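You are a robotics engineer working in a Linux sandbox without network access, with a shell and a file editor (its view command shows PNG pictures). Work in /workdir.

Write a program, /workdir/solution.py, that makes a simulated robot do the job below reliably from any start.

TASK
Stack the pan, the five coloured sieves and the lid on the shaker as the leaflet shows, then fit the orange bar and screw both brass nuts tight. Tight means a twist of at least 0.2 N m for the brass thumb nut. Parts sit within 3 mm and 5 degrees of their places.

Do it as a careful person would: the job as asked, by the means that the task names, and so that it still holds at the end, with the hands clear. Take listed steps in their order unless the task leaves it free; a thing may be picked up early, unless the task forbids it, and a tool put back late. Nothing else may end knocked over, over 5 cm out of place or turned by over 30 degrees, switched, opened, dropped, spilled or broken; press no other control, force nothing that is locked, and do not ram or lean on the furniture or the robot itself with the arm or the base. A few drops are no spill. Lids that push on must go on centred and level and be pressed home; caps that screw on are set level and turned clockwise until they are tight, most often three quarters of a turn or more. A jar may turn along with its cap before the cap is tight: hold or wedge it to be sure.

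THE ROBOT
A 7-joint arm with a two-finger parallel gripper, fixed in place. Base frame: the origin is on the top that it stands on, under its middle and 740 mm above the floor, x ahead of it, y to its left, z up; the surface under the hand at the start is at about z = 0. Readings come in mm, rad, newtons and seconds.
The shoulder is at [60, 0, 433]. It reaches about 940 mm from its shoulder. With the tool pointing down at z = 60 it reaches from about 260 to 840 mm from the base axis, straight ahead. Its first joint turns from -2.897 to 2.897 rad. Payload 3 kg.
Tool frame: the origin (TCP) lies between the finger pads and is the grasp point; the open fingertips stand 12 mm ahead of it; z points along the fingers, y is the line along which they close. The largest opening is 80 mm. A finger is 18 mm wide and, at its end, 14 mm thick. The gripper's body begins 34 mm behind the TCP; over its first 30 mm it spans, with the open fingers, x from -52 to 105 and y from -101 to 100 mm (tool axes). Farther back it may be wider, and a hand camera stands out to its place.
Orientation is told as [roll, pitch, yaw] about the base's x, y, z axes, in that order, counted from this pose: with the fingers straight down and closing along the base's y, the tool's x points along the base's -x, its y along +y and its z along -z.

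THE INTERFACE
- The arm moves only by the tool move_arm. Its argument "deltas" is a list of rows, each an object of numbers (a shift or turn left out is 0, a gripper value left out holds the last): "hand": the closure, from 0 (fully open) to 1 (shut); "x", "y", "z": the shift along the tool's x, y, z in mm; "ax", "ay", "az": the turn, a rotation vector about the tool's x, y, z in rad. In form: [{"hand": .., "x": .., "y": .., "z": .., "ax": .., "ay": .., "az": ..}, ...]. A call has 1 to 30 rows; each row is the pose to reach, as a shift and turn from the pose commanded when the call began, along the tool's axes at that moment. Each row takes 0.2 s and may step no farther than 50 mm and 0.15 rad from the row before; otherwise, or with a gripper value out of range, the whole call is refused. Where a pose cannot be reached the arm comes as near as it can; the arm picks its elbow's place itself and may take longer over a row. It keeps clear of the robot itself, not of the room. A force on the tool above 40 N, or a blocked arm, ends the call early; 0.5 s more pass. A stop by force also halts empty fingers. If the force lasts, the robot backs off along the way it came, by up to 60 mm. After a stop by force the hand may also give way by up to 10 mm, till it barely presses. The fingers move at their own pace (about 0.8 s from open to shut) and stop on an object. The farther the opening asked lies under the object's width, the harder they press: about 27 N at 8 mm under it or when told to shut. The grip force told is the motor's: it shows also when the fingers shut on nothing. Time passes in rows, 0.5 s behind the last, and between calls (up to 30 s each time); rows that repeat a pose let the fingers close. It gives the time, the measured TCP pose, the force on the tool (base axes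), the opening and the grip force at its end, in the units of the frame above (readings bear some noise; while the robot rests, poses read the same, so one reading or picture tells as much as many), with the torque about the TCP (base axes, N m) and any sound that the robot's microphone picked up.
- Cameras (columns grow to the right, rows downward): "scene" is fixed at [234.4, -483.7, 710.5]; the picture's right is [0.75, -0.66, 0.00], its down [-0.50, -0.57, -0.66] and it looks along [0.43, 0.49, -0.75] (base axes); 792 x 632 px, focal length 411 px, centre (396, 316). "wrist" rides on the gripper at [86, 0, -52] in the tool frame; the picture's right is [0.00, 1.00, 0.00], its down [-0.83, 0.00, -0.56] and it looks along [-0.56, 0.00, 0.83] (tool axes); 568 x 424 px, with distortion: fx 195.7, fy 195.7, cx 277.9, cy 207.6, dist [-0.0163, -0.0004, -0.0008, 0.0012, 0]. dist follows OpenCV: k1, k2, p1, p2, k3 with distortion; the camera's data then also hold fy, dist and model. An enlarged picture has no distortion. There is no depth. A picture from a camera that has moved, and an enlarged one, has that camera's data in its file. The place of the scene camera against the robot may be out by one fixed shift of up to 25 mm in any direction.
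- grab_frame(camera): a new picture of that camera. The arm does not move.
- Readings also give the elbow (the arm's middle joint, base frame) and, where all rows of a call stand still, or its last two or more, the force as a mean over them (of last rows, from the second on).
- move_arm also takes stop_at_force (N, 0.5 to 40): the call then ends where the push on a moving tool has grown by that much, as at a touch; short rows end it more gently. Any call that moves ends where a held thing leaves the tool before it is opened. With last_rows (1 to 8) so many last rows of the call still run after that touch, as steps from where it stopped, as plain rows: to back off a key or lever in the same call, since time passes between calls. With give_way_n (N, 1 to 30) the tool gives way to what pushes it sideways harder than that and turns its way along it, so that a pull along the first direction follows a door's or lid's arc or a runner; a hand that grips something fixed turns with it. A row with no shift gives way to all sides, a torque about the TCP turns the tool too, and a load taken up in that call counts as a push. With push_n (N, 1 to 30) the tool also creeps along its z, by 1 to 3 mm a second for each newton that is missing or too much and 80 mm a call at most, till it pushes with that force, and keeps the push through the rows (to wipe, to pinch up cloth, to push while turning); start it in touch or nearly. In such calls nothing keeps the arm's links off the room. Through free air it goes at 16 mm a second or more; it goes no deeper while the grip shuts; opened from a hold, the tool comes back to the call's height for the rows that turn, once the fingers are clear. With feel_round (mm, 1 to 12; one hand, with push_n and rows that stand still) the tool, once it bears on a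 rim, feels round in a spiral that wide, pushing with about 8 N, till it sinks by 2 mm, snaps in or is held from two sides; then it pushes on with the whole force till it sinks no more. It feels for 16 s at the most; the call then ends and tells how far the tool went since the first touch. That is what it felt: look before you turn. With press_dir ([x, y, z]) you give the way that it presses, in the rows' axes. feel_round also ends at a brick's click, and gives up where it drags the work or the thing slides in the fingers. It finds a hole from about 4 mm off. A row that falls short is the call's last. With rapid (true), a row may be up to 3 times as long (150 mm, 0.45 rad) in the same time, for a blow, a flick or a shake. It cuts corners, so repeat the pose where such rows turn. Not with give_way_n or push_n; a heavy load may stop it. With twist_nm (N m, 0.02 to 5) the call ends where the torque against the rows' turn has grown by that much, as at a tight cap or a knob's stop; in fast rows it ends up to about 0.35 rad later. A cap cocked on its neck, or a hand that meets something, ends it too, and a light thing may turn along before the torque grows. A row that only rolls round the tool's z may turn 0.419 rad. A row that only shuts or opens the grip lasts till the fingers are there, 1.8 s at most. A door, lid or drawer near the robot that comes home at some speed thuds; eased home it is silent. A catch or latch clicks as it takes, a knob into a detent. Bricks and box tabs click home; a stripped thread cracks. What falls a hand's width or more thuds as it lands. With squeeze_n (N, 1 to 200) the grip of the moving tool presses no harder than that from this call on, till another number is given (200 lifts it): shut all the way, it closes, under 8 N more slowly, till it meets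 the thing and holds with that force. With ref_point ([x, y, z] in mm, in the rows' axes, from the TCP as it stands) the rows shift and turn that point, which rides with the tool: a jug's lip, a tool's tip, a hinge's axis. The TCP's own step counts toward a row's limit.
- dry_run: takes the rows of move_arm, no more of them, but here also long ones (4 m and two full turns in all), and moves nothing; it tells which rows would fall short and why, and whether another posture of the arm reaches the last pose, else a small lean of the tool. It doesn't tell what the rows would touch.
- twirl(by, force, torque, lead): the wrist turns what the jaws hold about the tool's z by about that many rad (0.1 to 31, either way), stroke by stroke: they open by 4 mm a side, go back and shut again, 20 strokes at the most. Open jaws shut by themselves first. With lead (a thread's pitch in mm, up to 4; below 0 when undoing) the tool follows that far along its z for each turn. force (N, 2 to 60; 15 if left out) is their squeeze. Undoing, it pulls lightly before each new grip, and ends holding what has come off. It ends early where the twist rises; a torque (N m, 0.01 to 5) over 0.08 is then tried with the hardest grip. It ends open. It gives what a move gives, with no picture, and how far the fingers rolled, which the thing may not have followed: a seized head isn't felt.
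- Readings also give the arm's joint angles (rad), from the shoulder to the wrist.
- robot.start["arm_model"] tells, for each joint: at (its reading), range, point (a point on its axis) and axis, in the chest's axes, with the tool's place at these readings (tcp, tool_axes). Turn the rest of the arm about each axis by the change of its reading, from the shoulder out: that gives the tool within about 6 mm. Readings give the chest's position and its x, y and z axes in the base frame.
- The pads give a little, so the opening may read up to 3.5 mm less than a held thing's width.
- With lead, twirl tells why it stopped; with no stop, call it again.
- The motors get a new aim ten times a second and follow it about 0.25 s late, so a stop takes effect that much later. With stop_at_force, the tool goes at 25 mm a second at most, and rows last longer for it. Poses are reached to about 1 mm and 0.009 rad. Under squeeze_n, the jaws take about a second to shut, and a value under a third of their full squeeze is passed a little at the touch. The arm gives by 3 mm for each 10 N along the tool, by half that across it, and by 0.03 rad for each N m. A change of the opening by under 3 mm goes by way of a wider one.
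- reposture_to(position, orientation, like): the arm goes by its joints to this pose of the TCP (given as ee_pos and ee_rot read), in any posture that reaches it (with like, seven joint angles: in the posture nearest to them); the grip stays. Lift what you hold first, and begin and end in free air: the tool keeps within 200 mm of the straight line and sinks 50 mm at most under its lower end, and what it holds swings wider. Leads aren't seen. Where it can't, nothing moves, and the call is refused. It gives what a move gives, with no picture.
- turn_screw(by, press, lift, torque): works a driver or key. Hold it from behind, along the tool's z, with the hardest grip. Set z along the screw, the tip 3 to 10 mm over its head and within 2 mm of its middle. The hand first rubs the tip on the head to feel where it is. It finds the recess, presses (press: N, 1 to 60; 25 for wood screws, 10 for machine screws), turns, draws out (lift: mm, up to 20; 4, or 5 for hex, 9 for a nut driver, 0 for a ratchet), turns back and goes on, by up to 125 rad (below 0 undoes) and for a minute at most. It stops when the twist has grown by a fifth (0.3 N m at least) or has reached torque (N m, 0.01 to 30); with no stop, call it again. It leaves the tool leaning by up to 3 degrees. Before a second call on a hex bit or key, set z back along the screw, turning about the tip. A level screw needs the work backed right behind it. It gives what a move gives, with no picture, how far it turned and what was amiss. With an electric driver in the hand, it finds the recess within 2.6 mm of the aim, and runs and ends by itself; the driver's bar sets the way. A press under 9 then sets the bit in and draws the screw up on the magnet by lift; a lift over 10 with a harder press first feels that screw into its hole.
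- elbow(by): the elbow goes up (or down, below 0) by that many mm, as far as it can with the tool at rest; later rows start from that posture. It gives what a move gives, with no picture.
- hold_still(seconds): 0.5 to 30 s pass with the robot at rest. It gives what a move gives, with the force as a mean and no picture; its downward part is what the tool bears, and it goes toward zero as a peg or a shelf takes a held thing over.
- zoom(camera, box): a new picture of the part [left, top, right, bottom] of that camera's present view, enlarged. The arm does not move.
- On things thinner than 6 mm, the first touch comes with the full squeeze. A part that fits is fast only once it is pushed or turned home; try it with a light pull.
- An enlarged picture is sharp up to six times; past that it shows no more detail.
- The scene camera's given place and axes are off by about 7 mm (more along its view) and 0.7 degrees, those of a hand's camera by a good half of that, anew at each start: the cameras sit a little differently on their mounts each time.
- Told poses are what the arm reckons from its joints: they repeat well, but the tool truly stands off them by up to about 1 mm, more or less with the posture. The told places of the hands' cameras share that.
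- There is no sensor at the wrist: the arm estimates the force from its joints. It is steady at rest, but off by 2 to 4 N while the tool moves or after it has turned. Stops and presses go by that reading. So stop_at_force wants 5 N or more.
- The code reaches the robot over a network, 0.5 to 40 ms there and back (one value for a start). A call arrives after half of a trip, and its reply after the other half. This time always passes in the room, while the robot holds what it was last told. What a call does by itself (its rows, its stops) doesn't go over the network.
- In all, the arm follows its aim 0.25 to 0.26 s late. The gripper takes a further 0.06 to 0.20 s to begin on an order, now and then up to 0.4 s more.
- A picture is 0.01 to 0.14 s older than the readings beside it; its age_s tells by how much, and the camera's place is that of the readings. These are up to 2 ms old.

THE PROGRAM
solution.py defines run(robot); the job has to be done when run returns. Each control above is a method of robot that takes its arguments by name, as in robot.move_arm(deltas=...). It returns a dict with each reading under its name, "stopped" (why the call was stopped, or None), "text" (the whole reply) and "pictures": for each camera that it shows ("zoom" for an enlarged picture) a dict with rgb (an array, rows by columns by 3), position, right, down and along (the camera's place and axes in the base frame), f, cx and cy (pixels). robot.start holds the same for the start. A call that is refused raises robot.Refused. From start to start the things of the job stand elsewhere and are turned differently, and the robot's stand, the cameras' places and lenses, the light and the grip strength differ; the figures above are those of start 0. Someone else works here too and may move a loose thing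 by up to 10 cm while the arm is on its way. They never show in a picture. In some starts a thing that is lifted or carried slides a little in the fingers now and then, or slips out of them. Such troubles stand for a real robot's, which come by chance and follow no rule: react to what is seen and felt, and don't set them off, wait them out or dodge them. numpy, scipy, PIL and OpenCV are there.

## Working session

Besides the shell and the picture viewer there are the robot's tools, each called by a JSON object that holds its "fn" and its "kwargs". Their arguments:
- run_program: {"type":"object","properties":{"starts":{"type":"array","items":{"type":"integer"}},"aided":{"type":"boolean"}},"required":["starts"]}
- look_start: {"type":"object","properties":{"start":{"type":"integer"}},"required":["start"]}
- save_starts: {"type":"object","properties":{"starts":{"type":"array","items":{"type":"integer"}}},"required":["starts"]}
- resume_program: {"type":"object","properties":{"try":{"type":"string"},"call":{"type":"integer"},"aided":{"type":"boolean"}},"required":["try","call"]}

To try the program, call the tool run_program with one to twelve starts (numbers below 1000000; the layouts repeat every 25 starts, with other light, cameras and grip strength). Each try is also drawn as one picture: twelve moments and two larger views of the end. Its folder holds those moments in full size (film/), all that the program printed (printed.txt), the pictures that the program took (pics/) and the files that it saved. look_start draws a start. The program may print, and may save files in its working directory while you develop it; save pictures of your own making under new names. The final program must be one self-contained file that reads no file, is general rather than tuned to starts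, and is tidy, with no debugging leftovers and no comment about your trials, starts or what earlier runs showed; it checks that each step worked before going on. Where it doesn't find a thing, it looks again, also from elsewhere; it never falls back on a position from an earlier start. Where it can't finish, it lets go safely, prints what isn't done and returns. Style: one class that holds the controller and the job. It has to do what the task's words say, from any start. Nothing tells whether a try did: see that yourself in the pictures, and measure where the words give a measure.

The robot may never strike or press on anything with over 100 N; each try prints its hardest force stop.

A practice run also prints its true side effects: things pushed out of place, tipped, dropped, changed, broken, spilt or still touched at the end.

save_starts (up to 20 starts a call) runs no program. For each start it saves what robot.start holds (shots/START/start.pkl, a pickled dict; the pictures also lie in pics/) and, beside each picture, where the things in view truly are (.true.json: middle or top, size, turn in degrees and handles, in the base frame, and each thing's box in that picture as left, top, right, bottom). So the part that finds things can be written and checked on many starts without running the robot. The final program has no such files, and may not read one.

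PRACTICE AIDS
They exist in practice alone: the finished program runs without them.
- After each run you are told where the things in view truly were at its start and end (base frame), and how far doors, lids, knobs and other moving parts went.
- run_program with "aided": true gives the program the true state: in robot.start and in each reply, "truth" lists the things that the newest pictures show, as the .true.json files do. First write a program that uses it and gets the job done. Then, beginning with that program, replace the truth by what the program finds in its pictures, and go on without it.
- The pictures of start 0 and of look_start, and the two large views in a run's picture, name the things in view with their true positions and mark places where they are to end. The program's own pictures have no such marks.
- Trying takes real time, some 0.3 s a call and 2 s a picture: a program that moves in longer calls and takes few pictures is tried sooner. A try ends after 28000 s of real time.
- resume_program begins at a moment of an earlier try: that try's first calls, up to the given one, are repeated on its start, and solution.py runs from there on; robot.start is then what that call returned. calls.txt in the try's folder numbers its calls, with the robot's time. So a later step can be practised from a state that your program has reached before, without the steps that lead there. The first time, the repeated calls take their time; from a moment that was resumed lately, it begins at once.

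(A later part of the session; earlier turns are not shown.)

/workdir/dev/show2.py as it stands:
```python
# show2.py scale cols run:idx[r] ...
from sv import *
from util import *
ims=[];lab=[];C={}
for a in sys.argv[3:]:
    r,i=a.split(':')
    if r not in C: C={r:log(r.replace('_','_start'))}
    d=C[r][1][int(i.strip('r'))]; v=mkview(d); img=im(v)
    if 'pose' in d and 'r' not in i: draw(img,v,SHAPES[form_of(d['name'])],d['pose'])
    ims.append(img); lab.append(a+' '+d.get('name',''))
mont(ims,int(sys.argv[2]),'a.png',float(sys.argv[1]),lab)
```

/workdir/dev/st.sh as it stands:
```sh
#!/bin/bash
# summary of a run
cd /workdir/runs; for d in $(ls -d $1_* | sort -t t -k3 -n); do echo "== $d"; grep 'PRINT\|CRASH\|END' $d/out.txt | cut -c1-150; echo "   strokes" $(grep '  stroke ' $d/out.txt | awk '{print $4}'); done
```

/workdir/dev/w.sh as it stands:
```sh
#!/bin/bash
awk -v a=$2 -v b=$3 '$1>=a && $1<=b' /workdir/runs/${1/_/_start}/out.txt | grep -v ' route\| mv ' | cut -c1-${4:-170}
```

{"fn": "run_program", "kwargs": {"starts": [362,369,352,12,23,387,394,377,412,437,419,398]}}

```text
start 362: the program ran to its end; ended at 1293 s after 1047 calls; force stops 0; side effects: none; picture: runs/054_start362/film.png
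truly, at the start (base frame, mm): sieve pan middle [305.0, 786.0, 15.0], turned 36.0 degrees; blue sieve middle [-45.0, 263.0, 15.0], turned 26.0 degrees; green sieve middle [332.0, 575.0, 15.0], turned -45.0 degrees; yellow sieve middle [316.0, 352.0, 15.0], turned -178.0 degrees; red sieve middle [108.0, 298.0, 15.0], turned 53.0 degrees; black sieve middle [-170.0, 388.0, 15.0], turned 54.0 degrees; sieve lid middle [219.0, 677.0, 14.0], turned 18.0 degrees; clamp bar middle [48.0, 528.0, 6.0], turned 26.0 degrees; brass thumb nut middle [457.0, 462.0, 7.0], turned 45.0 degrees; brass thumb nut middle [476.0, 601.0, 7.0], turned 116.0 degrees
truly, at the end (base frame, mm): sieve pan middle [181.0, 470.0, 51.0], turned 141.0 degrees; blue sieve middle [181.0, 470.0, 75.0], turned -67.0 degrees; green sieve middle [181.0, 470.0, 99.0], turned 16.0 degrees; yellow sieve middle [180.0, 471.0, 123.0], turned -161.0 degrees; red sieve middle [181.0, 470.0, 147.0], turned -157.0 degrees; black sieve middle [181.0, 471.0, 171.0], turned -37.0 degrees; sieve lid middle [180.0, 471.0, 194.0], turned 18.0 degrees; clamp bar middle [181.0, 470.0, 214.0], turned 45.0 degrees; brass thumb nut middle [128.0, 418.0, 227.0], turned 98.0 degrees; brass thumb nut middle [233.0, 523.0, 227.0], turned 138.0 degrees; sieve leaflet middle [11.0, 716.0, 133.0], turned 46.0 degrees; bearing bar middle [433.0, 737.0, 15.0], turned 45.0 degrees

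start 369: the program ran to its end; ended at 564 s after 413 calls; force stops 0; side effects: none; picture: runs/054_start369/film.png
truly, at the start (base frame, mm): sieve pan middle [780.0, -347.0, 15.0], turned -48.0 degrees; blue sieve middle [248.0, -24.0, 15.0], turned -62.0 degrees; green sieve middle [421.0, -413.0, 15.0], turned -117.0 degrees; yellow sieve middle [479.0, -57.0, 15.0], turned -19.0 degrees; red sieve middle [305.0, -283.0, 15.0], turned 169.0 degrees; black sieve middle [351.0, 44.0, 15.0], turned -32.0 degrees; sieve lid middle [711.0, -242.0, 14.0], turned -75.0 degrees; clamp bar middle [468.0, -287.0, 6.0], turned 133.0 degrees; brass thumb nut middle [607.0, -468.0, 7.0], turned -156.0 degrees; brass thumb nut middle [638.0, -413.0, 7.0], turned 12.0 degrees; sieve leaflet middle [751.0, -42.0, 133.0], turned -46.0 degrees
truly, at the end (base frame, mm): sieve pan middle [505.0, -215.0, 51.0], turned 27.0 degrees; blue sieve middle [506.0, -215.0, 75.0], turned -122.0 degrees; green sieve middle [505.0, -215.0, 99.0], turned -100.0 degrees; yellow sieve middle [505.0, -215.0, 123.0], turned -3.0 degrees; red sieve middle [506.0, -216.0, 147.0], turned 168.0 degrees; black sieve middle [506.0, -215.0, 171.0], turned -122.0 degrees; sieve lid middle [505.0, -215.0, 194.0], turned -90.0 degrees; clamp bar middle [506.0, -216.0, 214.0], turned 135.0 degrees; brass thumb nut middle [453.0, -163.0, 227.0], turned -29.0 degrees; brass thumb nut middle [558.0, -268.0, 227.0], turned 18.0 degrees; sieve leaflet middle [751.0, -42.0, 133.0], turned -46.0 degrees; bearing bar middle [772.0, -468.0, 15.0], turned -45.0 degrees

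start 352: the program ran to its end; ended at 680 s after 496 calls; force stops 0; side effects: none; picture: runs/054_start352/film.png
truly, at the start (base frame, mm): sieve pan middle [740.0, -318.0, 15.0], turned -134.0 degrees; blue sieve middle [225.0, 31.0, 15.0], turned -63.0 degrees; green sieve middle [609.0, -359.0, 15.0], turned -97.0 degrees; yellow sieve middle [442.0, 24.0, 15.0], turned -169.0 degrees; red sieve middle [307.0, -156.0, 15.0], turned -22.0 degrees; black sieve middle [401.0, 179.0, 15.0], turned 12.0 degrees; sieve lid middle [660.0, -220.0, 14.0], turned 114.0 degrees; clamp bar middle [552.0, -99.0, 6.0], turned -45.0 degrees; brass thumb nut middle [474.0, -351.0, 7.0], turned 106.0 degrees; brass thumb nut middle [569.0, -180.0, 7.0], turned 69.0 degrees
truly, at the end (base frame, mm): sieve pan middle [470.0, -181.0, 51.0], turned -133.0 degrees; blue sieve middle [470.0, -180.0, 75.0], turned -169.0 degrees; green sieve middle [470.0, -180.0, 99.0], turned -174.0 degrees; yellow sieve middle [470.0, -181.0, 123.0], turned 131.0 degrees; red sieve middle [470.0, -181.0, 147.0], turned -82.0 degrees; black sieve middle [470.0, -180.0, 171.0], turned -63.0 degrees; sieve lid middle [470.0, -181.0, 194.0], turned 129.0 degrees; clamp bar middle [471.0, -180.0, 214.0], turned -45.0 degrees; brass thumb nut middle [418.0, -128.0, 227.0], turned 69.0 degrees; brass thumb nut middle [523.0, -233.0, 227.0], turned 152.0 degrees; sieve leaflet middle [710.0, 48.0, 133.0], turned -47.0 degrees; bearing bar middle [737.0, -433.0, 15.0], turned -45.0 degrees

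start 12: the program ran to its end; ended at 676 s after 477 calls; force stops 0; side effects: none; picture: runs/054_start12/film.png
truly, at the start (base frame, mm): sieve pan middle [305.0, 786.0, 15.0], turned 36.0 degrees; blue sieve middle [-45.0, 263.0, 15.0], turned 26.0 degrees; green sieve middle [332.0, 575.0, 15.0], turned -45.0 degrees; yellow sieve middle [316.0, 352.0, 15.0], turned -178.0 degrees; red sieve middle [108.0, 298.0, 15.0], turned 53.0 degrees; black sieve middle [-170.0, 388.0, 15.0], turned 54.0 degrees; sieve lid middle [219.0, 677.0, 14.0], turned 18.0 degrees; clamp bar middle [48.0, 528.0, 6.0], turned 26.0 degrees; brass thumb nut middle [457.0, 462.0, 7.0], turned 45.0 degrees; brass thumb nut middle [476.0, 601.0, 7.0], turned 116.0 degrees
truly, at the end (base frame, mm): sieve pan middle [181.0, 470.0, 51.0], turned 142.0 degrees; blue sieve middle [181.0, 470.0, 75.0], turned -63.0 degrees; green sieve middle [180.0, 470.0, 99.0], turned 15.0 degrees; yellow sieve middle [180.0, 470.0, 123.0], turned -178.0 degrees; red sieve middle [180.0, 471.0, 147.0], turned -158.0 degrees; black sieve middle [180.0, 470.0, 171.0], turned -34.0 degrees; sieve lid middle [180.0, 470.0, 194.0], turned 5.0 degrees; clamp bar middle [182.0, 470.0, 214.0], turned -135.0 degrees; brass thumb nut middle [128.0, 418.0, 227.0], turned 113.0 degrees; brass thumb nut middle [233.0, 523.0, 227.0], turned 110.0 degrees; sieve leaflet middle [11.0, 716.0, 133.0], turned 46.0 degrees

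start 23: the program ran to its end; ended at 570 s after 418 calls; force stops 0; side effects: none; picture: runs/054_start23/film.png
truly, at the start (base frame, mm): sieve pan middle [293.0, 775.0, 15.0], turned -124.0 degrees; blue sieve middle [-96.0, 303.0, 15.0], turned 30.0 degrees; green sieve middle [346.0, 459.0, 15.0], turned 7.0 degrees; yellow sieve middle [3.0, 468.0, 15.0], turned -136.0 degrees; red sieve middle [69.0, 343.0, 15.0], turned 42.0 degrees; black sieve middle [310.0, 326.0, 15.0], turned 143.0 degrees; sieve lid middle [454.0, 548.0, 14.0], turned 20.0 degrees; clamp bar middle [144.0, 621.0, 6.0], turned -133.0 degrees; brass thumb nut middle [398.0, 659.0, 7.0], turned -134.0 degrees; brass thumb nut middle [290.0, 651.0, 7.0], turned -5.0 degrees; sieve leaflet middle [-23.0, 735.0, 133.0], turned 39.0 degrees
truly, at the end (base frame, mm): sieve pan middle [180.0, 471.0, 51.0], turned -64.0 degrees; blue sieve middle [180.0, 471.0, 75.0], turned -57.0 degrees; green sieve middle [180.0, 471.0, 99.0], turned 22.0 degrees; yellow sieve middle [180.0, 471.0, 123.0], turned -136.0 degrees; red sieve middle [180.0, 471.0, 147.0], turned -168.0 degrees; black sieve middle [181.0, 471.0, 171.0], turned 157.0 degrees; sieve lid middle [181.0, 472.0, 194.0], turned 50.0 degrees; clamp bar middle [180.0, 470.0, 214.0], turned -135.0 degrees; brass thumb nut middle [233.0, 523.0, 227.0], turned -161.0 degrees; brass thumb nut middle [128.0, 418.0, 227.0], turned -76.0 degrees; sieve leaflet middle [-23.0, 735.0, 133.0], turned 39.0 degrees; bearing bar middle [433.0, 737.0, 15.0], turned 45.0 degrees

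start 387: the program ran to its end; ended at 775 s after 579 calls; force stops 0; side effects: none; picture: runs/054_start387/film.png
truly, at the start (base frame, mm): sieve pan middle [305.0, 786.0, 15.0], turned 36.0 degrees; blue sieve middle [-45.0, 263.0, 15.0], turned 26.0 degrees; green sieve middle [332.0, 575.0, 15.0], turned -45.0 degrees; yellow sieve middle [316.0, 352.0, 15.0], turned -178.0 degrees; red sieve middle [108.0, 298.0, 15.0], turned 53.0 degrees; black sieve middle [-170.0, 388.0, 15.0], turned 54.0 degrees; sieve lid middle [219.0, 677.0, 14.0], turned 18.0 degrees; clamp bar middle [48.0, 528.0, 6.0], turned 26.0 degrees; brass thumb nut middle [457.0, 462.0, 7.0], turned 45.0 degrees; brass thumb nut middle [476.0, 601.0, 7.0], turned 116.0 degrees; yellow t-shirt middle [-270.0, 241.0, 35.0], its own corners (two of the hem, then the upper outer ends) [[-323.0, 301.0, 2.0], [-257.0, 261.0, 1.0], [-327.0, 160.0, 1.0], [-261.0, 336.0, 3.0]], the middle of its top edge [-242.0, 139.0, 2.0], 17% lying open
truly, at the end (base frame, mm): sieve pan middle [180.0, 470.0, 51.0], turned -130.0 degrees; blue sieve middle [180.0, 470.0, 75.0], turned -67.0 degrees; green sieve middle [180.0, 471.0, 99.0], turned 16.0 degrees; yellow sieve middle [180.0, 470.0, 123.0], turned -161.0 degrees; red sieve middle [180.0, 470.0, 147.0], turned -22.0 degrees; black sieve middle [181.0, 470.0, 171.0], turned -33.0 degrees; sieve lid middle [181.0, 470.0, 194.0], turned 18.0 degrees; clamp bar middle [181.0, 470.0, 214.0], turned -135.0 degrees; brass thumb nut middle [128.0, 418.0, 227.0], turned 49.0 degrees; brass thumb nut middle [233.0, 523.0, 227.0], turned 108.0 degrees; sieve leaflet middle [11.0, 716.0, 133.0], turned 46.0 degrees; bearing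 bar middle [433.0, 737.0, 15.0], turned 45.0 degrees

start 394: the program ran to its end; ended at 628 s after 473 calls; force stops 0; side effects: none; picture: runs/054_start394/film.png
truly, at the start (base frame, mm): sieve pan middle [780.0, -347.0, 15.0], turned -48.0 degrees; blue sieve middle [248.0, -24.0, 15.0], turned -62.0 degrees; green sieve middle [421.0, -413.0, 15.0], turned -117.0 degrees; yellow sieve middle [479.0, -57.0, 15.0], turned -19.0 degrees; red sieve middle [305.0, -283.0, 15.0], turned 169.0 degrees; black sieve middle [351.0, 44.0, 15.0], turned -32.0 degrees; sieve lid middle [711.0, -242.0, 14.0], turned -75.0 degrees; clamp bar middle [468.0, -287.0, 6.0], turned 133.0 degrees; brass thumb nut middle [607.0, -468.0, 7.0], turned -156.0 degrees; brass thumb nut middle [638.0, -413.0, 7.0], turned 12.0 degrees
truly, at the end (base frame, mm): sieve pan middle [506.0, -216.0, 51.0], turned 13.0 degrees; blue sieve middle [506.0, -215.0, 75.0], turned -120.0 degrees; green sieve middle [506.0, -216.0, 99.0], turned -101.0 degrees; yellow sieve middle [506.0, -216.0, 123.0], turned -7.0 degrees; red sieve middle [505.0, -216.0, 147.0], turned 168.0 degrees; black sieve middle [506.0, -216.0, 171.0], turned -121.0 degrees; sieve lid middle [506.0, -216.0, 194.0], turned -86.0 degrees; clamp bar middle [505.0, -216.0, 214.0], turned 135.0 degrees; brass thumb nut middle [453.0, -163.0, 227.0], turned -164.0 degrees; brass thumb nut middle [558.0, -268.0, 227.0], turned -40.0 degrees; sieve leaflet middle [751.0, -42.0, 133.0], turned -46.0 degrees; bearing bar middle [772.0, -468.0, 15.0], turned -45.0 degrees

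start 377: the program ran to its end; ended at 667 s after 490 calls; force stops 0; side effects: none; picture: runs/054_start377/film.png
truly, at the start (base frame, mm): sieve pan middle [740.0, -318.0, 15.0], turned -134.0 degrees; blue sieve middle [225.0, 31.0, 15.0], turned -63.0 degrees; green sieve middle [609.0, -359.0, 15.0], turned -97.0 degrees; yellow sieve middle [442.0, 24.0, 15.0], turned -169.0 degrees; red sieve middle [307.0, -156.0, 15.0], turned -22.0 degrees; black sieve middle [401.0, 179.0, 15.0], turned 12.0 degrees; sieve lid middle [660.0, -220.0, 14.0], turned 114.0 degrees; clamp bar middle [552.0, -99.0, 6.0], turned -45.0 degrees; brass thumb nut middle [474.0, -351.0, 7.0], turned 106.0 degrees; brass thumb nut middle [569.0, -180.0, 7.0], turned 69.0 degrees; sieve leaflet middle [710.0, 48.0, 133.0], turned -47.0 degrees
truly, at the end (base frame, mm): sieve pan middle [470.0, -180.0, 51.0], turned -129.0 degrees; blue sieve middle [470.0, -180.0, 75.0], turned 164.0 degrees; green sieve middle [470.0, -180.0, 99.0], turned 116.0 degrees; yellow sieve middle [470.0, -180.0, 123.0], turned 128.0 degrees; red sieve middle [470.0, -180.0, 147.0], turned -82.0 degrees; black sieve middle [470.0, -180.0, 171.0], turned -63.0 degrees; sieve lid middle [470.0, -181.0, 194.0], turned 129.0 degrees; clamp bar middle [471.0, -180.0, 214.0], turned -45.0 degrees; brass thumb nut middle [418.0, -128.0, 227.0], turned 69.0 degrees; brass thumb nut middle [523.0, -233.0, 227.0], turned 148.0 degrees; sieve leaflet middle [710.0, 48.0, 133.0], turned -47.0 degrees; bearing bar middle [737.0, -433.0, 15.0], turned -45.0 degrees

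start 412: the program ran to its end; ended at 694 s after 493 calls; force stops 0; side effects: none; picture: runs/054_start412/film.png
truly, at the start (base frame, mm): sieve pan middle [305.0, 786.0, 15.0], turned 36.0 degrees; blue sieve middle [-45.0, 263.0, 15.0], turned 26.0 degrees; green sieve middle [332.0, 575.0, 15.0], turned -45.0 degrees; yellow sieve middle [316.0, 352.0, 15.0], turned -178.0 degrees; red sieve middle [108.0, 298.0, 15.0], turned 53.0 degrees; black sieve middle [-170.0, 388.0, 15.0], turned 54.0 degrees; sieve lid middle [219.0, 677.0, 14.0], turned 18.0 degrees; clamp bar middle [48.0, 528.0, 6.0], turned 26.0 degrees; brass thumb nut middle [457.0, 462.0, 7.0], turned 45.0 degrees; brass thumb nut middle [476.0, 601.0, 7.0], turned 116.0 degrees; sieve leaflet middle [11.0, 716.0, 133.0], turned 46.0 degrees; yellow t-shirt middle [-270.0, 241.0, 35.0], its own corners (two of the hem, then the upper outer ends) [[-323.0, 301.0, 2.0], [-257.0, 261.0, 1.0], [-327.0, 160.0, 1.0], [-261.0, 336.0, 3.0]], the middle of its top edge [-242.0, 139.0, 2.0], 17% lying open
truly, at the end (base frame, mm): sieve pan middle [181.0, 471.0, 51.0], turned 141.0 degrees; blue sieve middle [180.0, 471.0, 75.0], turned -64.0 degrees; green sieve middle [180.0, 470.0, 99.0], turned 16.0 degrees; yellow sieve middle [181.0, 470.0, 123.0], turned -162.0 degrees; red sieve middle [181.0, 471.0, 147.0], turned -23.0 degrees; black sieve middle [180.0, 471.0, 171.0], turned -35.0 degrees; sieve lid middle [181.0, 470.0, 194.0], turned 18.0 degrees; clamp bar middle [181.0, 470.0, 214.0], turned -135.0 degrees; brass thumb nut middle [128.0, 418.0, 227.0], turned 143.0 degrees; brass thumb nut middle [233.0, 523.0, 227.0], turned 107.0 degrees; sieve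 leaflet middle [11.0, 716.0, 133.0], turned 46.0 degrees; bearing bar middle [433.0, 737.0, 15.0], turned 45.0 degrees

start 437: the program ran to its end; ended at 852 s after 579 calls; force stops 0; side effects: none; picture: runs/054_start437/film.png
truly, at the start (base frame, mm): sieve pan middle [305.0, 786.0, 15.0], turned 36.0 degrees; blue sieve middle [-45.0, 263.0, 15.0], turned 26.0 degrees; green sieve middle [332.0, 575.0, 15.0], turned -45.0 degrees; yellow sieve middle [316.0, 352.0, 15.0], turned -178.0 degrees; red sieve middle [108.0, 298.0, 15.0], turned 53.0 degrees; black sieve middle [-170.0, 388.0, 15.0], turned 54.0 degrees; sieve lid middle [219.0, 677.0, 14.0], turned 18.0 degrees; clamp bar middle [48.0, 528.0, 6.0], turned 26.0 degrees; brass thumb nut middle [457.0, 462.0, 7.0], turned 45.0 degrees; brass thumb nut middle [476.0, 601.0, 7.0], turned 116.0 degrees
truly, at the end (base frame, mm): sieve pan middle [181.0, 470.0, 51.0], turned 38.0 degrees; blue sieve middle [181.0, 470.0, 75.0], turned -64.0 degrees; green sieve middle [180.0, 471.0, 99.0], turned 15.0 degrees; yellow sieve middle [180.0, 470.0, 123.0], turned -162.0 degrees; red sieve middle [180.0, 471.0, 147.0], turned -24.0 degrees; black sieve middle [180.0, 470.0, 171.0], turned -37.0 degrees; sieve lid middle [180.0, 470.0, 194.0], turned 18.0 degrees; clamp bar middle [181.0, 470.0, 214.0], turned -135.0 degrees; brass thumb nut middle [128.0, 418.0, 227.0], turned 53.0 degrees; brass thumb nut middle [233.0, 523.0, 227.0], turned 105.0 degrees; sieve leaflet middle [11.0, 716.0, 133.0], turned 46.0 degrees; bearing bar middle [433.0, 737.0, 15.0], turned 45.0 degrees

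start 419: the program ran to its end; ended at 594 s after 447 calls; force stops 0; side effects: none; picture: runs/054_start419/film.png
truly, at the start (base frame, mm): sieve pan middle [780.0, -347.0, 15.0], turned -48.0 degrees; blue sieve middle [248.0, -24.0, 15.0], turned -62.0 degrees; green sieve middle [421.0, -413.0, 15.0], turned -117.0 degrees; yellow sieve middle [479.0, -57.0, 15.0], turned -19.0 degrees; red sieve middle [305.0, -283.0, 15.0], turned 169.0 degrees; black sieve middle [351.0, 44.0, 15.0], turned -32.0 degrees; sieve lid middle [711.0, -242.0, 14.0], turned -75.0 degrees; clamp bar middle [468.0, -287.0, 6.0], turned 133.0 degrees; brass thumb nut middle [607.0, -468.0, 7.0], turned -156.0 degrees; brass thumb nut middle [638.0, -413.0, 7.0], turned 12.0 degrees; sieve leaflet middle [751.0, -42.0, 133.0], turned -46.0 degrees
truly, at the end (base frame, mm): sieve pan middle [505.0, -216.0, 51.0], turned 27.0 degrees; blue sieve middle [506.0, -216.0, 75.0], turned -122.0 degrees; green sieve middle [506.0, -216.0, 99.0], turned -103.0 degrees; yellow sieve middle [506.0, -216.0, 123.0], turned -4.0 degrees; red sieve middle [505.0, -216.0, 147.0], turned 168.0 degrees; black sieve middle [506.0, -216.0, 171.0], turned -122.0 degrees; sieve lid middle [506.0, -216.0, 194.0], turned -93.0 degrees; clamp bar middle [506.0, -216.0, 214.0], turned 135.0 degrees; brass thumb nut middle [453.0, -163.0, 227.0], turned -164.0 degrees; brass thumb nut middle [558.0, -268.0, 227.0], turned -41.0 degrees; sieve leaflet middle [751.0, -42.0, 133.0], turned -46.0 degrees; bearing bar middle [772.0, -468.0, 15.0], turned -45.0 degrees

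start 398: the program ran to its end; ended at 555 s after 412 calls; force stops 0; side effects: none; picture: runs/054_start398/film.png
truly, at the start (base frame, mm): sieve pan middle [293.0, 775.0, 15.0], turned -124.0 degrees; blue sieve middle [-96.0, 303.0, 15.0], turned 30.0 degrees; green sieve middle [346.0, 459.0, 15.0], turned 7.0 degrees; yellow sieve middle [3.0, 468.0, 15.0], turned -136.0 degrees; red sieve middle [69.0, 343.0, 15.0], turned 42.0 degrees; black sieve middle [310.0, 326.0, 15.0], turned 143.0 degrees; sieve lid middle [454.0, 548.0, 14.0], turned 20.0 degrees; clamp bar middle [144.0, 621.0, 6.0], turned -133.0 degrees; brass thumb nut middle [398.0, 659.0, 7.0], turned -134.0 degrees; brass thumb nut middle [290.0, 651.0, 7.0], turned -5.0 degrees
truly, at the end (base frame, mm): sieve pan middle [180.0, 471.0, 51.0], turned -64.0 degrees; blue sieve middle [180.0, 471.0, 75.0], turned -56.0 degrees; green sieve middle [180.0, 471.0, 99.0], turned 22.0 degrees; yellow sieve middle [180.0, 471.0, 123.0], turned -136.0 degrees; red sieve middle [180.0, 470.0, 147.0], turned -169.0 degrees; black sieve middle [180.0, 470.0, 171.0], turned 157.0 degrees; sieve lid middle [180.0, 471.0, 194.0], turned 50.0 degrees; clamp bar middle [180.0, 470.0, 214.0], turned -135.0 degrees; brass thumb nut middle [128.0, 418.0, 227.0], turned -71.0 degrees; brass thumb nut middle [233.0, 523.0, 227.0], turned -32.0 degrees; sieve leaflet middle [-23.0, 735.0, 133.0], turned 39.0 degrees; bearing bar middle [433.0, 737.0, 15.0], turned 45.0 degrees
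```

```bash
cd /workdir/dev && ./st.sh 054 | grep -v "END\|built and" | cut -c1-200; ./w.sh 054_362 330 1300 170 | grep -v "plan plan_grasp.*None\|plan_pull.*None\|mv lower\|meas" | head -70
```

```text
== 054_start12
  98.4 PRINT Setback: the fingers didn't close on the blue
   strokes 0.39+ 0.36+
== 054_start23
   strokes 0.43+ 0.42+
== 054_start352
 346.6 PRINT Setback: the bar doesn't sit in its place
   strokes 0.41+ 0.40+
== 054_start362
 100.2 PRINT Setback: the fingers didn't close on the blue
 574.7 PRINT Setback: the nut slipped out of the fingers
 621.6 PRINT Setback: the nut isn't where it was seen
 789.8 PRINT Setback: the nut slipped out of the fingers
   strokes 0.24+ 0.36+ 0.27+ 0.37+
== 054_start369
   strokes 0.38+ 0.49+
== 054_start377
  91.4 PRINT Setback: the blue slipped out of the fingers
   strokes 0.39+ 0.19+ 0.41+
== 054_start387
  58.4 PRINT Setback: the pan slipped out of the fingers
 110.9 PRINT Setback: the fingers didn't close on the blue
   strokes 0.15+ 0.26+ 0.30+ 0.21+ 0.28+ 0.35+
== 054_start394
 467.7 PRINT Setback: the nut slipped out of the fingers
 489.5 PRINT Setback: the nut slipped out of the fingers
   strokes 0.30+ 0.36+ 0.37+
== 054_start398
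   strokes 0.48+ 0.59+
== 054_start412
 101.5 PRINT Setback: the fingers didn't close on the blue
   strokes 0.40+ 0.22+ 0.30+
== 054_start419
 439.9 PRINT Setback: the nut slipped out of the fingers
 457.5 PRINT Setback: the nut slipped out of the fingers
   strokes 0.33+ 0.33+
== 054_start437
  44.3 PRINT Setback: the pan isn't where it was seen
 271.1 PRINT Setback: the fingers didn't close on the blue
   strokes 0.47+ 0.26+ 0.38+
 338.8   exam 72 approach bar q0.99 True (-53.2,134.1,0.0|z 0.000,0.000,1.0|x 161) d [-0.2 -0.4  0. ]
 361.9  survey 15.1s bar(-218.4,133.7,0.0) nut(190.5,-201.6,0.0) nut(302.2,-116.6,0.0) leaflet [ 60. 267. 132.] clutter 1067
 361.9  plan plan_grasp 0.1s ('18.1', '(-218.4,133.7,64.5|z -0.000,0.000,-1.0|x -18)', '(-218.4,133.7,14.5|z -0.000,0.000,-1.0|x -18)', '[ 1.53  0.61  0.18  2.45 -0.87  0
 372.8   exam 79 approach bar q1.00 True (-218.4,134.2,0.0|z 0.000,0.000,1.0|x 161) d [ 0.2 -0.5  0. ]
 378.6  plan plan_delivery 0.0s ('5.5', '(0.7,-125.1,269.1|z 0.004,-0.000,-1.0|x -0)', '(0.7,-0.1,222.1|z 0.004,-0.000,-1.0|x -0)', '[ 1.2  -0.05 -0.13  2.61 -0.01  0.57 
 401.4 FIT nut
 401.4  plan plan_grasp 0.1s ('4.2', '(190.5,-201.6,64.5|z -0.000,0.000,-1.0|x -30)', '(190.5,-201.6,14.5|z -0.000,0.000,-1.0|x -30)', '[ 0.86  0.82  0.    1.89 -0.    0.
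 406.4   exam 85 approach nut q0.90 True (189.7,-201.4,0.0|z 0.000,0.000,1.0|x 0) d [-0.7  0.2  0. ]
 412.0  plan plan_delivery 0.2s ('11.7', '(-73.6,125.1,272.0|z 0.008,0.004,-1.0|x 45)', '(-73.6,0.1,242.0|z 0.008,0.004,-1.0|x 45)', '[ 1.    0.15  0.6   2.37 -0.15  0.64
 425.0   NOTE move (-74.1,0.3,242.1|z 0.001,0.008,-1.0|x 45) [-1.2, -1.0, 1.8] 26.2  stopped in row 8: the force on the tool changed by as much as was asked; the commande
 427.6  plan tighten 0.1s ('1.2', '(-74.0,0.0,272.0|z -0.000,-0.000,-1.0|x 45)', '(-74.0,0.0,242.0|z -0.000,-0.000,-1.0|x 45)', '[ 1.41 -0.08  0.    2.64  0.    0.58 -3.3
 529.8   stroke 0.9 0.24+ (-73.6,0.2,234.3
 559.5   stroke 0.9 0.36+ (-73.8,0.3,234.4
 560.5 FIT nut
 560.5  plan plan_grasp 0.1s ('5.8', '(302.2,-116.6,64.5|z -0.000,0.000,-1.0|x -30)', '(302.2,-116.6,14.5|z -0.000,0.000,-1.0|x -30)', '[ 0.96  1.12 -0.    1.26  0.    0.
 566.3   exam 91 approach nut q0.92 True (301.5,-116.5,0.0|z 0.000,0.000,1.0|x -0) d [-0.7  0.1  0. ]
 572.0  plan plan_delivery 0.3s ('3.1', '(74.8,-124.9,271.6|z 0.003,-0.006,-1.0|x -15)', '(74.8,0.1,241.6|z 0.003,-0.006,-1.0|x -15)', '[ 1.14  0.13 -0.11  2.37  0.01  0.
 574.7 PRINT Setback: the nut slipped out of the fingers
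 576.9 FIT nut
 579.8  survey 8.0s nut(262.2,-154.4,0.0) leaflet [ 60. 267. 132.] clutter 1065
 579.8  plan plan_grasp 0.1s ('4.6', '(262.2,-154.4,64.5|z 0.000,0.000,-1.0|x -105)', '(262.2,-154.4,14.5|z 0.000,0.000,-1.0|x -105)', '[ 0.92  0.99  0.    1.54 -0.    0.
 586.8   exam 98 approach nut q0.80 True (263.2,-153.9,14.0|z 0.000,0.000,-1.0|x -180) d [ 1.   0.4 14. ]
 586.8  plan plan_grasp 0.1s ('267.6', '(263.2,-153.9,67.3|z -0.186,0.693,-0.7|x 105)', '(263.2,-153.9,17.3|z -0.186,0.693,-0.7|x 105)', '[0.45 1.23 0.43 1.23 0.37 1.07 0
 594.9   exam 99 approach nut q0.84 True (262.9,-154.6,14.0|z 0.000,0.000,-1.0|x -180) d [ 0.4 -0.6  0. ]
 600.7  plan set_down 1.0s ('18.5', '(180.0,-160.0,66.6|z -0.404,0.058,-0.9|x -8)', '(180.0,-160.0,16.6|z -0.404,0.058,-0.9|x -8)', '[ 0.8   0.97  0.12  1.53  0.01  1.06 
 610.5   posture off [ 0.  0. 11.  9.  3.  3.  1.] [-0.04  0.01  0.05 -0.   -0.05  0.    0.03]
 616.7  plan plan_grasp 0.1s ('4.4', '(180.0,-160.0,64.5|z -0.000,0.000,-1.0|x -8)', '(180.0,-160.0,14.5|z -0.000,0.000,-1.0|x -8)', '[ 0.93  0.81 -0.    1.91  0.    0.41
 621.6   exam 100 approach nut q0.12 False (186.1,-162.6,0.0|z 0.000,0.000,1.0|x 172) d [-6.4  1.7  0. ]
 621.6 PRINT Setback: the nut isn't where it was seen
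 625.2 FIT nut
 646.3  survey 32.5s leaflet [ 60. 267. 132.] clutter 1081
 651.5   exam 154 search nut q0.72 True (181.3,-179.4,13.5|z -0.993,0.115,0.0|x 173) d [ 8.3  6.6 13.5]
 719.9   exam 204 search nut q0.70 True (181.5,-179.6,13.5|z -0.994,0.113,0.0|x 174) d [ 9.5 -6.6 13.5]
 756.7   exam 228 search nut q0.62 True (56.5,-0.5,233.8|z 0.014,-1.000,-0.0|x 91) d [-4.5  1.5 13.8]
 756.7   exam 229 search nut q0.88 True (181.4,-179.5,13.5|z -0.993,0.116,0.0|x 173) d [13.4 -2.5 13.5]
 756.7  plan plan_grasp 0.0s ('101.1', '(172.5,-178.5,67.2|z 0.432,-0.050,-0.9|x -7)', '(172.5,-178.5,17.2|z 0.432,-0.050,-0.9|x -7)', '[ 1.16  0.85 -0.26  2.16 -0.16 -0.
 781.5   exam 230 approach nut q0.84 True (181.2,-178.8,13.5|z -0.994,0.113,0.0|x 174) d [ 0.  -0.6  0.3]
 787.0  plan set_down 0.8s ('14.1', '(100.0,-180.0,66.6|z -0.382,-0.142,-0.9|x 20)', '(100.0,-180.0,16.6|z -0.382,-0.142,-0.9|x 20)', '[ 1.04  0.78 -0.1   1.91 -0.01  0.8
 789.8 PRINT Setback: the nut slipped out of the fingers
 792.0 FIT nut
 811.6  survey 25.4s leaflet [ 60. 267. 132.] clutter 1065
 816.8   exam 282 search nut q0.57 True (64.4,-86.6,13.5|z 0.521,0.853,0.0|x 59) d [-1.6 -4.6 13.5]
 849.0   exam 303 search nut q0.70 True (64.1,-86.7,13.5|z 0.514,0.858,0.0|x 59) d [-3.9 -6.7 13.5]
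 913.7  plan plan_grasp 0.1s ('130.7', '(106.3,-143.9,66.6|z -0.152,-0.253,-1.0|x -121)', '(106.3,-143.9,16.6|z -0.152,-0.253,-1.0|x -121)', '[ 0.64  0.79  0.37  1.98 -0.
 913.7  plan plan_pull 1.4s ('133.0', '(68.7,-78.9,78.8|z -0.707,0.121,-0.7|x 170)', '(106.3,-143.9,28.8|z -0.707,0.121,-0.7|x 170)', '[ 1.04  0.93 -0.02  1.62  0.31  1.3
 953.0   exam 375 approach nut q0.66 True (64.4,-86.9,13.5|z 0.514,0.858,0.0|x 59) d [ 0.  -0.4 -0.1]
 987.7  survey 28.4s leaflet [ 60. 267. 132.] clutter 1069
1018.5   exam 450 search nut q0.75 True (126.6,-136.3,13.5|z -0.106,0.994,0.0|x 96) d [ 0.6 -7.3 13.5]
1018.5   exam 458 search nut q0.75 True (126.7,-136.5,13.5|z -0.103,0.995,0.0|x 96) d [ 1.7 -1.5 13.5]
1047.4   exam 474 search nut q0.78 True (-74.1,0.2,220.7|z 0.005,-0.005,1.0|x 0) d [-6.1 -8.8  0.7]
1081.9  plan plan_grasp 0.0s ('125.4', '(125.7,-127.4,66.6|z 0.031,-0.294,-1.0|x -84)', '(125.7,-127.4,16.6|z 0.031,-0.294,-1.0|x -84)', '[ 0.39  0.93  0.67  1.96 -1.26  
1112.0   exam 521 approach nut q0.92 True (126.8,-135.8,13.5|z -0.101,0.995,0.0|x 96) d [ 0.  -0.2  0.5]
1117.5  plan set_down 0.8s ('14.6', '(100.0,-140.0,66.6|z -0.404,0.058,-0.9|x -8)', '(100.0,-140.0,16.6|z -0.404,0.058,-0.9|x -8)', '[ 0.8   0.8   0.15  1.89  0.01  0.87 
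1123.4   posture off [0. 0. 9. 8. 3. 3. 1.] [-0.04  0.01  0.04 -0.   -0.04  0.    0.03]
1129.8  plan plan_grasp 0.3s ('10.2', '(100.0,-140.0,64.5|z -0.000,-0.000,-1.0|x 52)', '(100.0,-140.0,14.5|z -0.000,-0.000,-1.0|x 52)', '[ 0.61  0.74  0.29  2.16 -0.65  0
1135.0   exam 522 approach nut q0.88 True (107.3,-141.3,0.0|z 0.000,0.000,1.0|x 172) d [-7.5  0.3  0. ]
1135.0  plan plan_grasp 0.3s ('9.7', '(107.3,-141.3,64.5|z -0.000,-0.000,-1.0|x 52)', '(107.3,-141.3,14.5|z -0.000,-0.000,-1.0|x 52)', '[ 0.6   0.75  0.31  2.13 -0.65  0.
1137.9   exam 523 approach nut q0.91 True (106.9,-141.4,0.0|z 0.000,0.000,1.0|x 172) d [0.4 0.1 0. ]
1143.6  plan plan_delivery 0.4s ('3.3', '(74.0,-126.0,271.4|z 0.006,0.004,-1.0|x 15)', '(74.0,-1.0,241.4|z 0.006,0.004,-1.0|x 15)', '[ 1.11  0.13 -0.08  2.38  0.02  0.63 
1156.2  plan tighten 0.0s ('0.8', '(74.0,0.0,272.0|z -0.000,0.000,-1.0|x -30)', '(74.0,0.0,242.0|z -0.000,0.000,-1.0|x -30)', '[ 1.25  0.23 -0.    2.21  0.    0.69 -2.15]
1261.4   stroke 0.9 0.27+ (74.4,0.2,234.3
1290.8   stroke 0.9 0.37+ (74.6,0.0,234.2
1293.3 PRINT The stack is built and clamped.
1293.3 END grip 24.6 real 1809 shaker [180.57 470.28] 45.0
```

```bash
cd /workdir/dev && ./w.sh 054_362 85 135 230; ./w.sh 054_412 90 102 200;  ./w.sh 054_12 90 99 200; echo; ./w.sh 054_352 325 420 200 | grep -v "None"
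```

```text
  85.0 FIT blue
  85.0  plan plan_grasp 2.7s ('68.7', '(-279.7,-12.7,79.7|z -0.308,-0.308,-0.9|x -135)', '(-279.7,-12.7,29.7|z -0.308,-0.308,-0.9|x -135)', '[ 1.25  0.47  0.4   2.73 -0.33  0.45  0.4 ]')
  95.2   exam 26 approach blue q0.94 True (-306.4,13.2,0.0|z 0.000,0.000,1.0|x 0) d [-0.6 -0.2  0. ]
 100.2   meas 27 has_hold/pick_up/pick_up blue q0.54 (-307.5,13.0,0.5|z 0.005,-0.003,1.0|x 0) d [-1.1 -0.2  0.5]
 100.2 PRINT Setback: the fingers didn't close on the blue
 102.7 FIT blue
 107.5  survey 16.3s yellow(12.4,-180.2,0.0) lid(172.8,118.4,0.0) bar(-53.6,133.7,0.0) red(-173.4,-70.5,0.0) green(180.3,-33.1,0.0) blue(-308.3,13.0,0.0) black(-306.6,189.6,0.0) nut(190.3,-201.8,0.0) nut(301.9,-116.9,0.0) leaflet 
 107.5  plan plan_grasp 3.5s ('75.4', '(-326.8,45.0,79.8|z -0.621,-0.359,-0.7|x -150)', '(-326.8,45.0,29.8|z -0.621,-0.359,-0.7|x -150)', '[1.47 0.6  0.34 2.47 0.24 0.84 0.29]')
 123.3   exam 34 approach blue q0.87 True (-307.5,12.6,0.0|z 0.000,0.000,1.0|x -0) d [ 0.8 -0.3  0. ]
 128.1   meas 35 has_hold/pick_up/pick_up blue q0.92 (-309.4,12.4,0.6|z 0.002,0.007,1.0|x -0) d [-1.9 -0.2  0.6]
 129.4  plan set_down 0.0s ('12.8', '(-248.7,96.3,79.8|z -0.698,-0.174,-0.7|x -166)', '(-248.7,96.3,29.8|z -0.698,-0.174,-0.7|x -166)', '[1.06 0.77 0.58 2.26 0.04 0.89 0.57]')
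  96.7   exam 26 approach blue q0.82 True (-305.9,13.0,0.0|z 0.000,0.000,1.0|x 0) d [-1.   0.9  0. ]
 101.5   meas 27 has_hold/pick_up/pick_up blue q0.32 (-307.4,14.3,-0.7|z -0.004,0.013,1.0|x 0) d [-1.5  1.3 -0.7]
 101.5 PRINT Setback: the fingers didn't close on the blue
  93.7   exam 26 approach blue q0.82 True (-305.9,12.9,0.0|z 0.000,0.000,1.0|x -0) d [-0.7 -0.8  0. ]
  98.4   meas 27 has_hold/pick_up/pick_up blue q0.29 (-307.1,13.0,0.6|z 0.013,0.000,1.0|x -0) d [-1.1  0.1  0.6]
  98.4 PRINT Setback: the fingers didn't close on the blue

 326.9   meas 82 has_hold/pick_up/pick_up bar q0.99 (-21.8,150.5,-0.2|z -0.001,-0.003,1.0|x 174) d [ 0.   0.3 -0.2]
 328.1  plan plan_delivery 0.1s ('4.2', '(0.2,-125.3,269.3|z -0.000,-0.007,-1.0|x 180)', '(0.2,-0.3,222.3|z -0.000,-0.007,-1.0|x 180)', '[-0.49 -0.09 -0.21  2.66 -0.05  0.57  0.13]')
 334.2   meas 83 measure_held/deliver bar q0.94 (-0.2,-125.2,254.5|z 0.002,-0.010,1.0|x 180) d [ 0.   0.2 -0.1]
 336.1   meas 84 measure_held/lower_onto/deliver bar q0.94 (-0.4,0.1,255.3|z 0.000,-0.003,1.0|x -180) d [-0.  0. -0.]
 344.2   meas 85 measure_held/lower_onto/deliver bar q0.91 (0.1,0.5,207.4|z -0.005,0.000,1.0|x 180) d [ 0.1  0.  -0.5]
 346.6   meas 86 deliver bar q0.95 (0.0,0.3,207.5|z -0.003,0.022,1.0|x 180) d [-0.1 -0.3 -0.5]
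 346.6 PRINT Setback: the bar doesn't sit in its place
 348.9 FIT bar
 375.4  survey 58.9s nut(124.2,-119.3,0.0) nut(70.2,68.9,0.0) leaflet [  6. 303. 132.] clutter 990
 375.4  plan plan_delivery 0.0s ('2.5', '(-0.0,-125.0,289.5|z 0.000,-0.000,-1.0|x 180)', '(-0.0,0.0,242.5|z 0.000,-0.000,-1.0|x 180)', '[-0.55 -0.14 -0.15  2.65 -0.04  0.63  0.12]')
 387.8   meas 111 look_at_seat/find bar q0.64 (0.5,-2.8,214.0|z -0.008,0.306,1.0|x 180) d [-0.5  2.8  1. ]
 389.4  plan plan_grasp 0.0s ('15.0', '(-0.0,16.9,275.4|z 0.008,-0.306,-1.0|x 180)', '(0.4,1.7,227.8|z 0.008,-0.306,-1.0|x 180)', '[-0.19  0.05 -0.12  2.44 -0.37  0.83  0.76]')
 392.7   exam 112 approach bar q0.66 True (-0.2,-0.5,203.6|z 0.012,-0.044,1.0|x 180) d [ 0.8 -5.3 -9.2]
 392.7  plan plan_grasp 0.0s ('14.7', '(0.6,-3.4,268.0|z -0.012,0.044,-1.0|x 180)', '(-0.0,-1.2,218.0|z -0.012,0.044,-1.0|x 180)', '[-0.81 -0.01  0.38  2.57  0.09  0.58  0.29]')
 397.4   exam 113 approach bar q0.77 True (0.4,0.5,209.5|z 0.029,-0.000,1.0|x 180) d [-0.5 -1.3  5.9]
 397.4  plan plan_grasp 0.0s ('8.9', '(2.3,0.5,273.9|z -0.029,0.000,-1.0|x 180)', '(0.8,0.5,224.0|z -0.029,0.000,-1.0|x 180)', '[-0.51 -0.01  0.09  2.54  0.02  0.64  0.35]')
 401.6   exam 114 approach bar q0.74 True (0.3,0.2,208.9|z 0.016,-0.007,1.0|x -180) d [ 0.   0.2 -0.6]
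 401.6 FIT nut
 401.6  plan plan_grasp 0.3s ('15.6', '(124.2,-119.3,64.5|z 0.000,-0.000,-1.0|x 165)', '(124.2,-119.3,14.5|z 0.000,-0.000,-1.0|x 165)', '[-1.43  0.9   0.64  2.06 -1.08  0.56  1.05]')
 409.9   posture off [ 0.  0. 16. 15.  3.  3.  1.] [ 0.05 -0.03 -0.05  0.01  0.05 -0.04 -0.02]
 409.9   exam 115 approach nut q0.93 True (124.0,-117.8,0.0|z 0.000,0.000,1.0|x -0) d [-0.3  1.6  0. ]
 415.5  plan plan_delivery 0.4s ('4.7', '(-74.0,-124.8,272.5|z 0.000,0.004,-1.0|x 150)', '(-74.0,0.2,242.5|z 0.000,0.004,-1.0|x 150)', '[-0.49 -0.32 -0.22  2.89 -0.12  0.57  0.71]')
```

```bash
cd /workdir/dev && python3 show2.py 0.6 2 054_12:26 054_12:27r 054_362:27r 054_362:35; ./w.sh 046_337 80 110 220
```

```text
  83.5   meas 22 measure_held/lower_onto/deliver pan q0.88 (-0.1,-0.2,36.5|z 0.001,0.001,1.0|x 105) d [-0.1 -0.1  0.2]
  86.0   meas 23 deliver pan q0.87 (0.1,0.0,36.3|z 0.001,0.000,1.0|x 105) d [ 0.1 -0.1  0.3]
  87.8 FIT blue
  87.8  plan plan_grasp 7.6s ('68.6', '(-279.3,-12.6,79.7|z -0.308,-0.308,-0.9|x -135)', '(-279.3,-12.6,29.7|z -0.308,-0.308,-0.9|x -135)', '[ 1.25  0.47  0.4   2.73 -0.33  0.45  0.4 ]')
  98.2   exam 24 approach blue q0.82 True (-305.8,12.9,0.0|z 0.000,0.000,1.0|x 0) d [-0.3 -0.6  0. ]
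 103.7  plan plan_delivery 1.0s None
 103.7  plan set_down 0.0s ('11.3', '(-221.9,27.6,80.5|z -0.379,-0.212,-0.9|x -151)', '(-221.9,27.6,30.5|z -0.379,-0.212,-0.9|x -151)', '[1.37 0.49 0.27 2.56 0.03 0.53 0.31]')
 105.8   meas 25 measure_held/set_down blue q0.86 (-240.2,59.2,51.1|z 0.002,-0.005,1.0|x -16) d [-0.3 -0.6  0.9]
```

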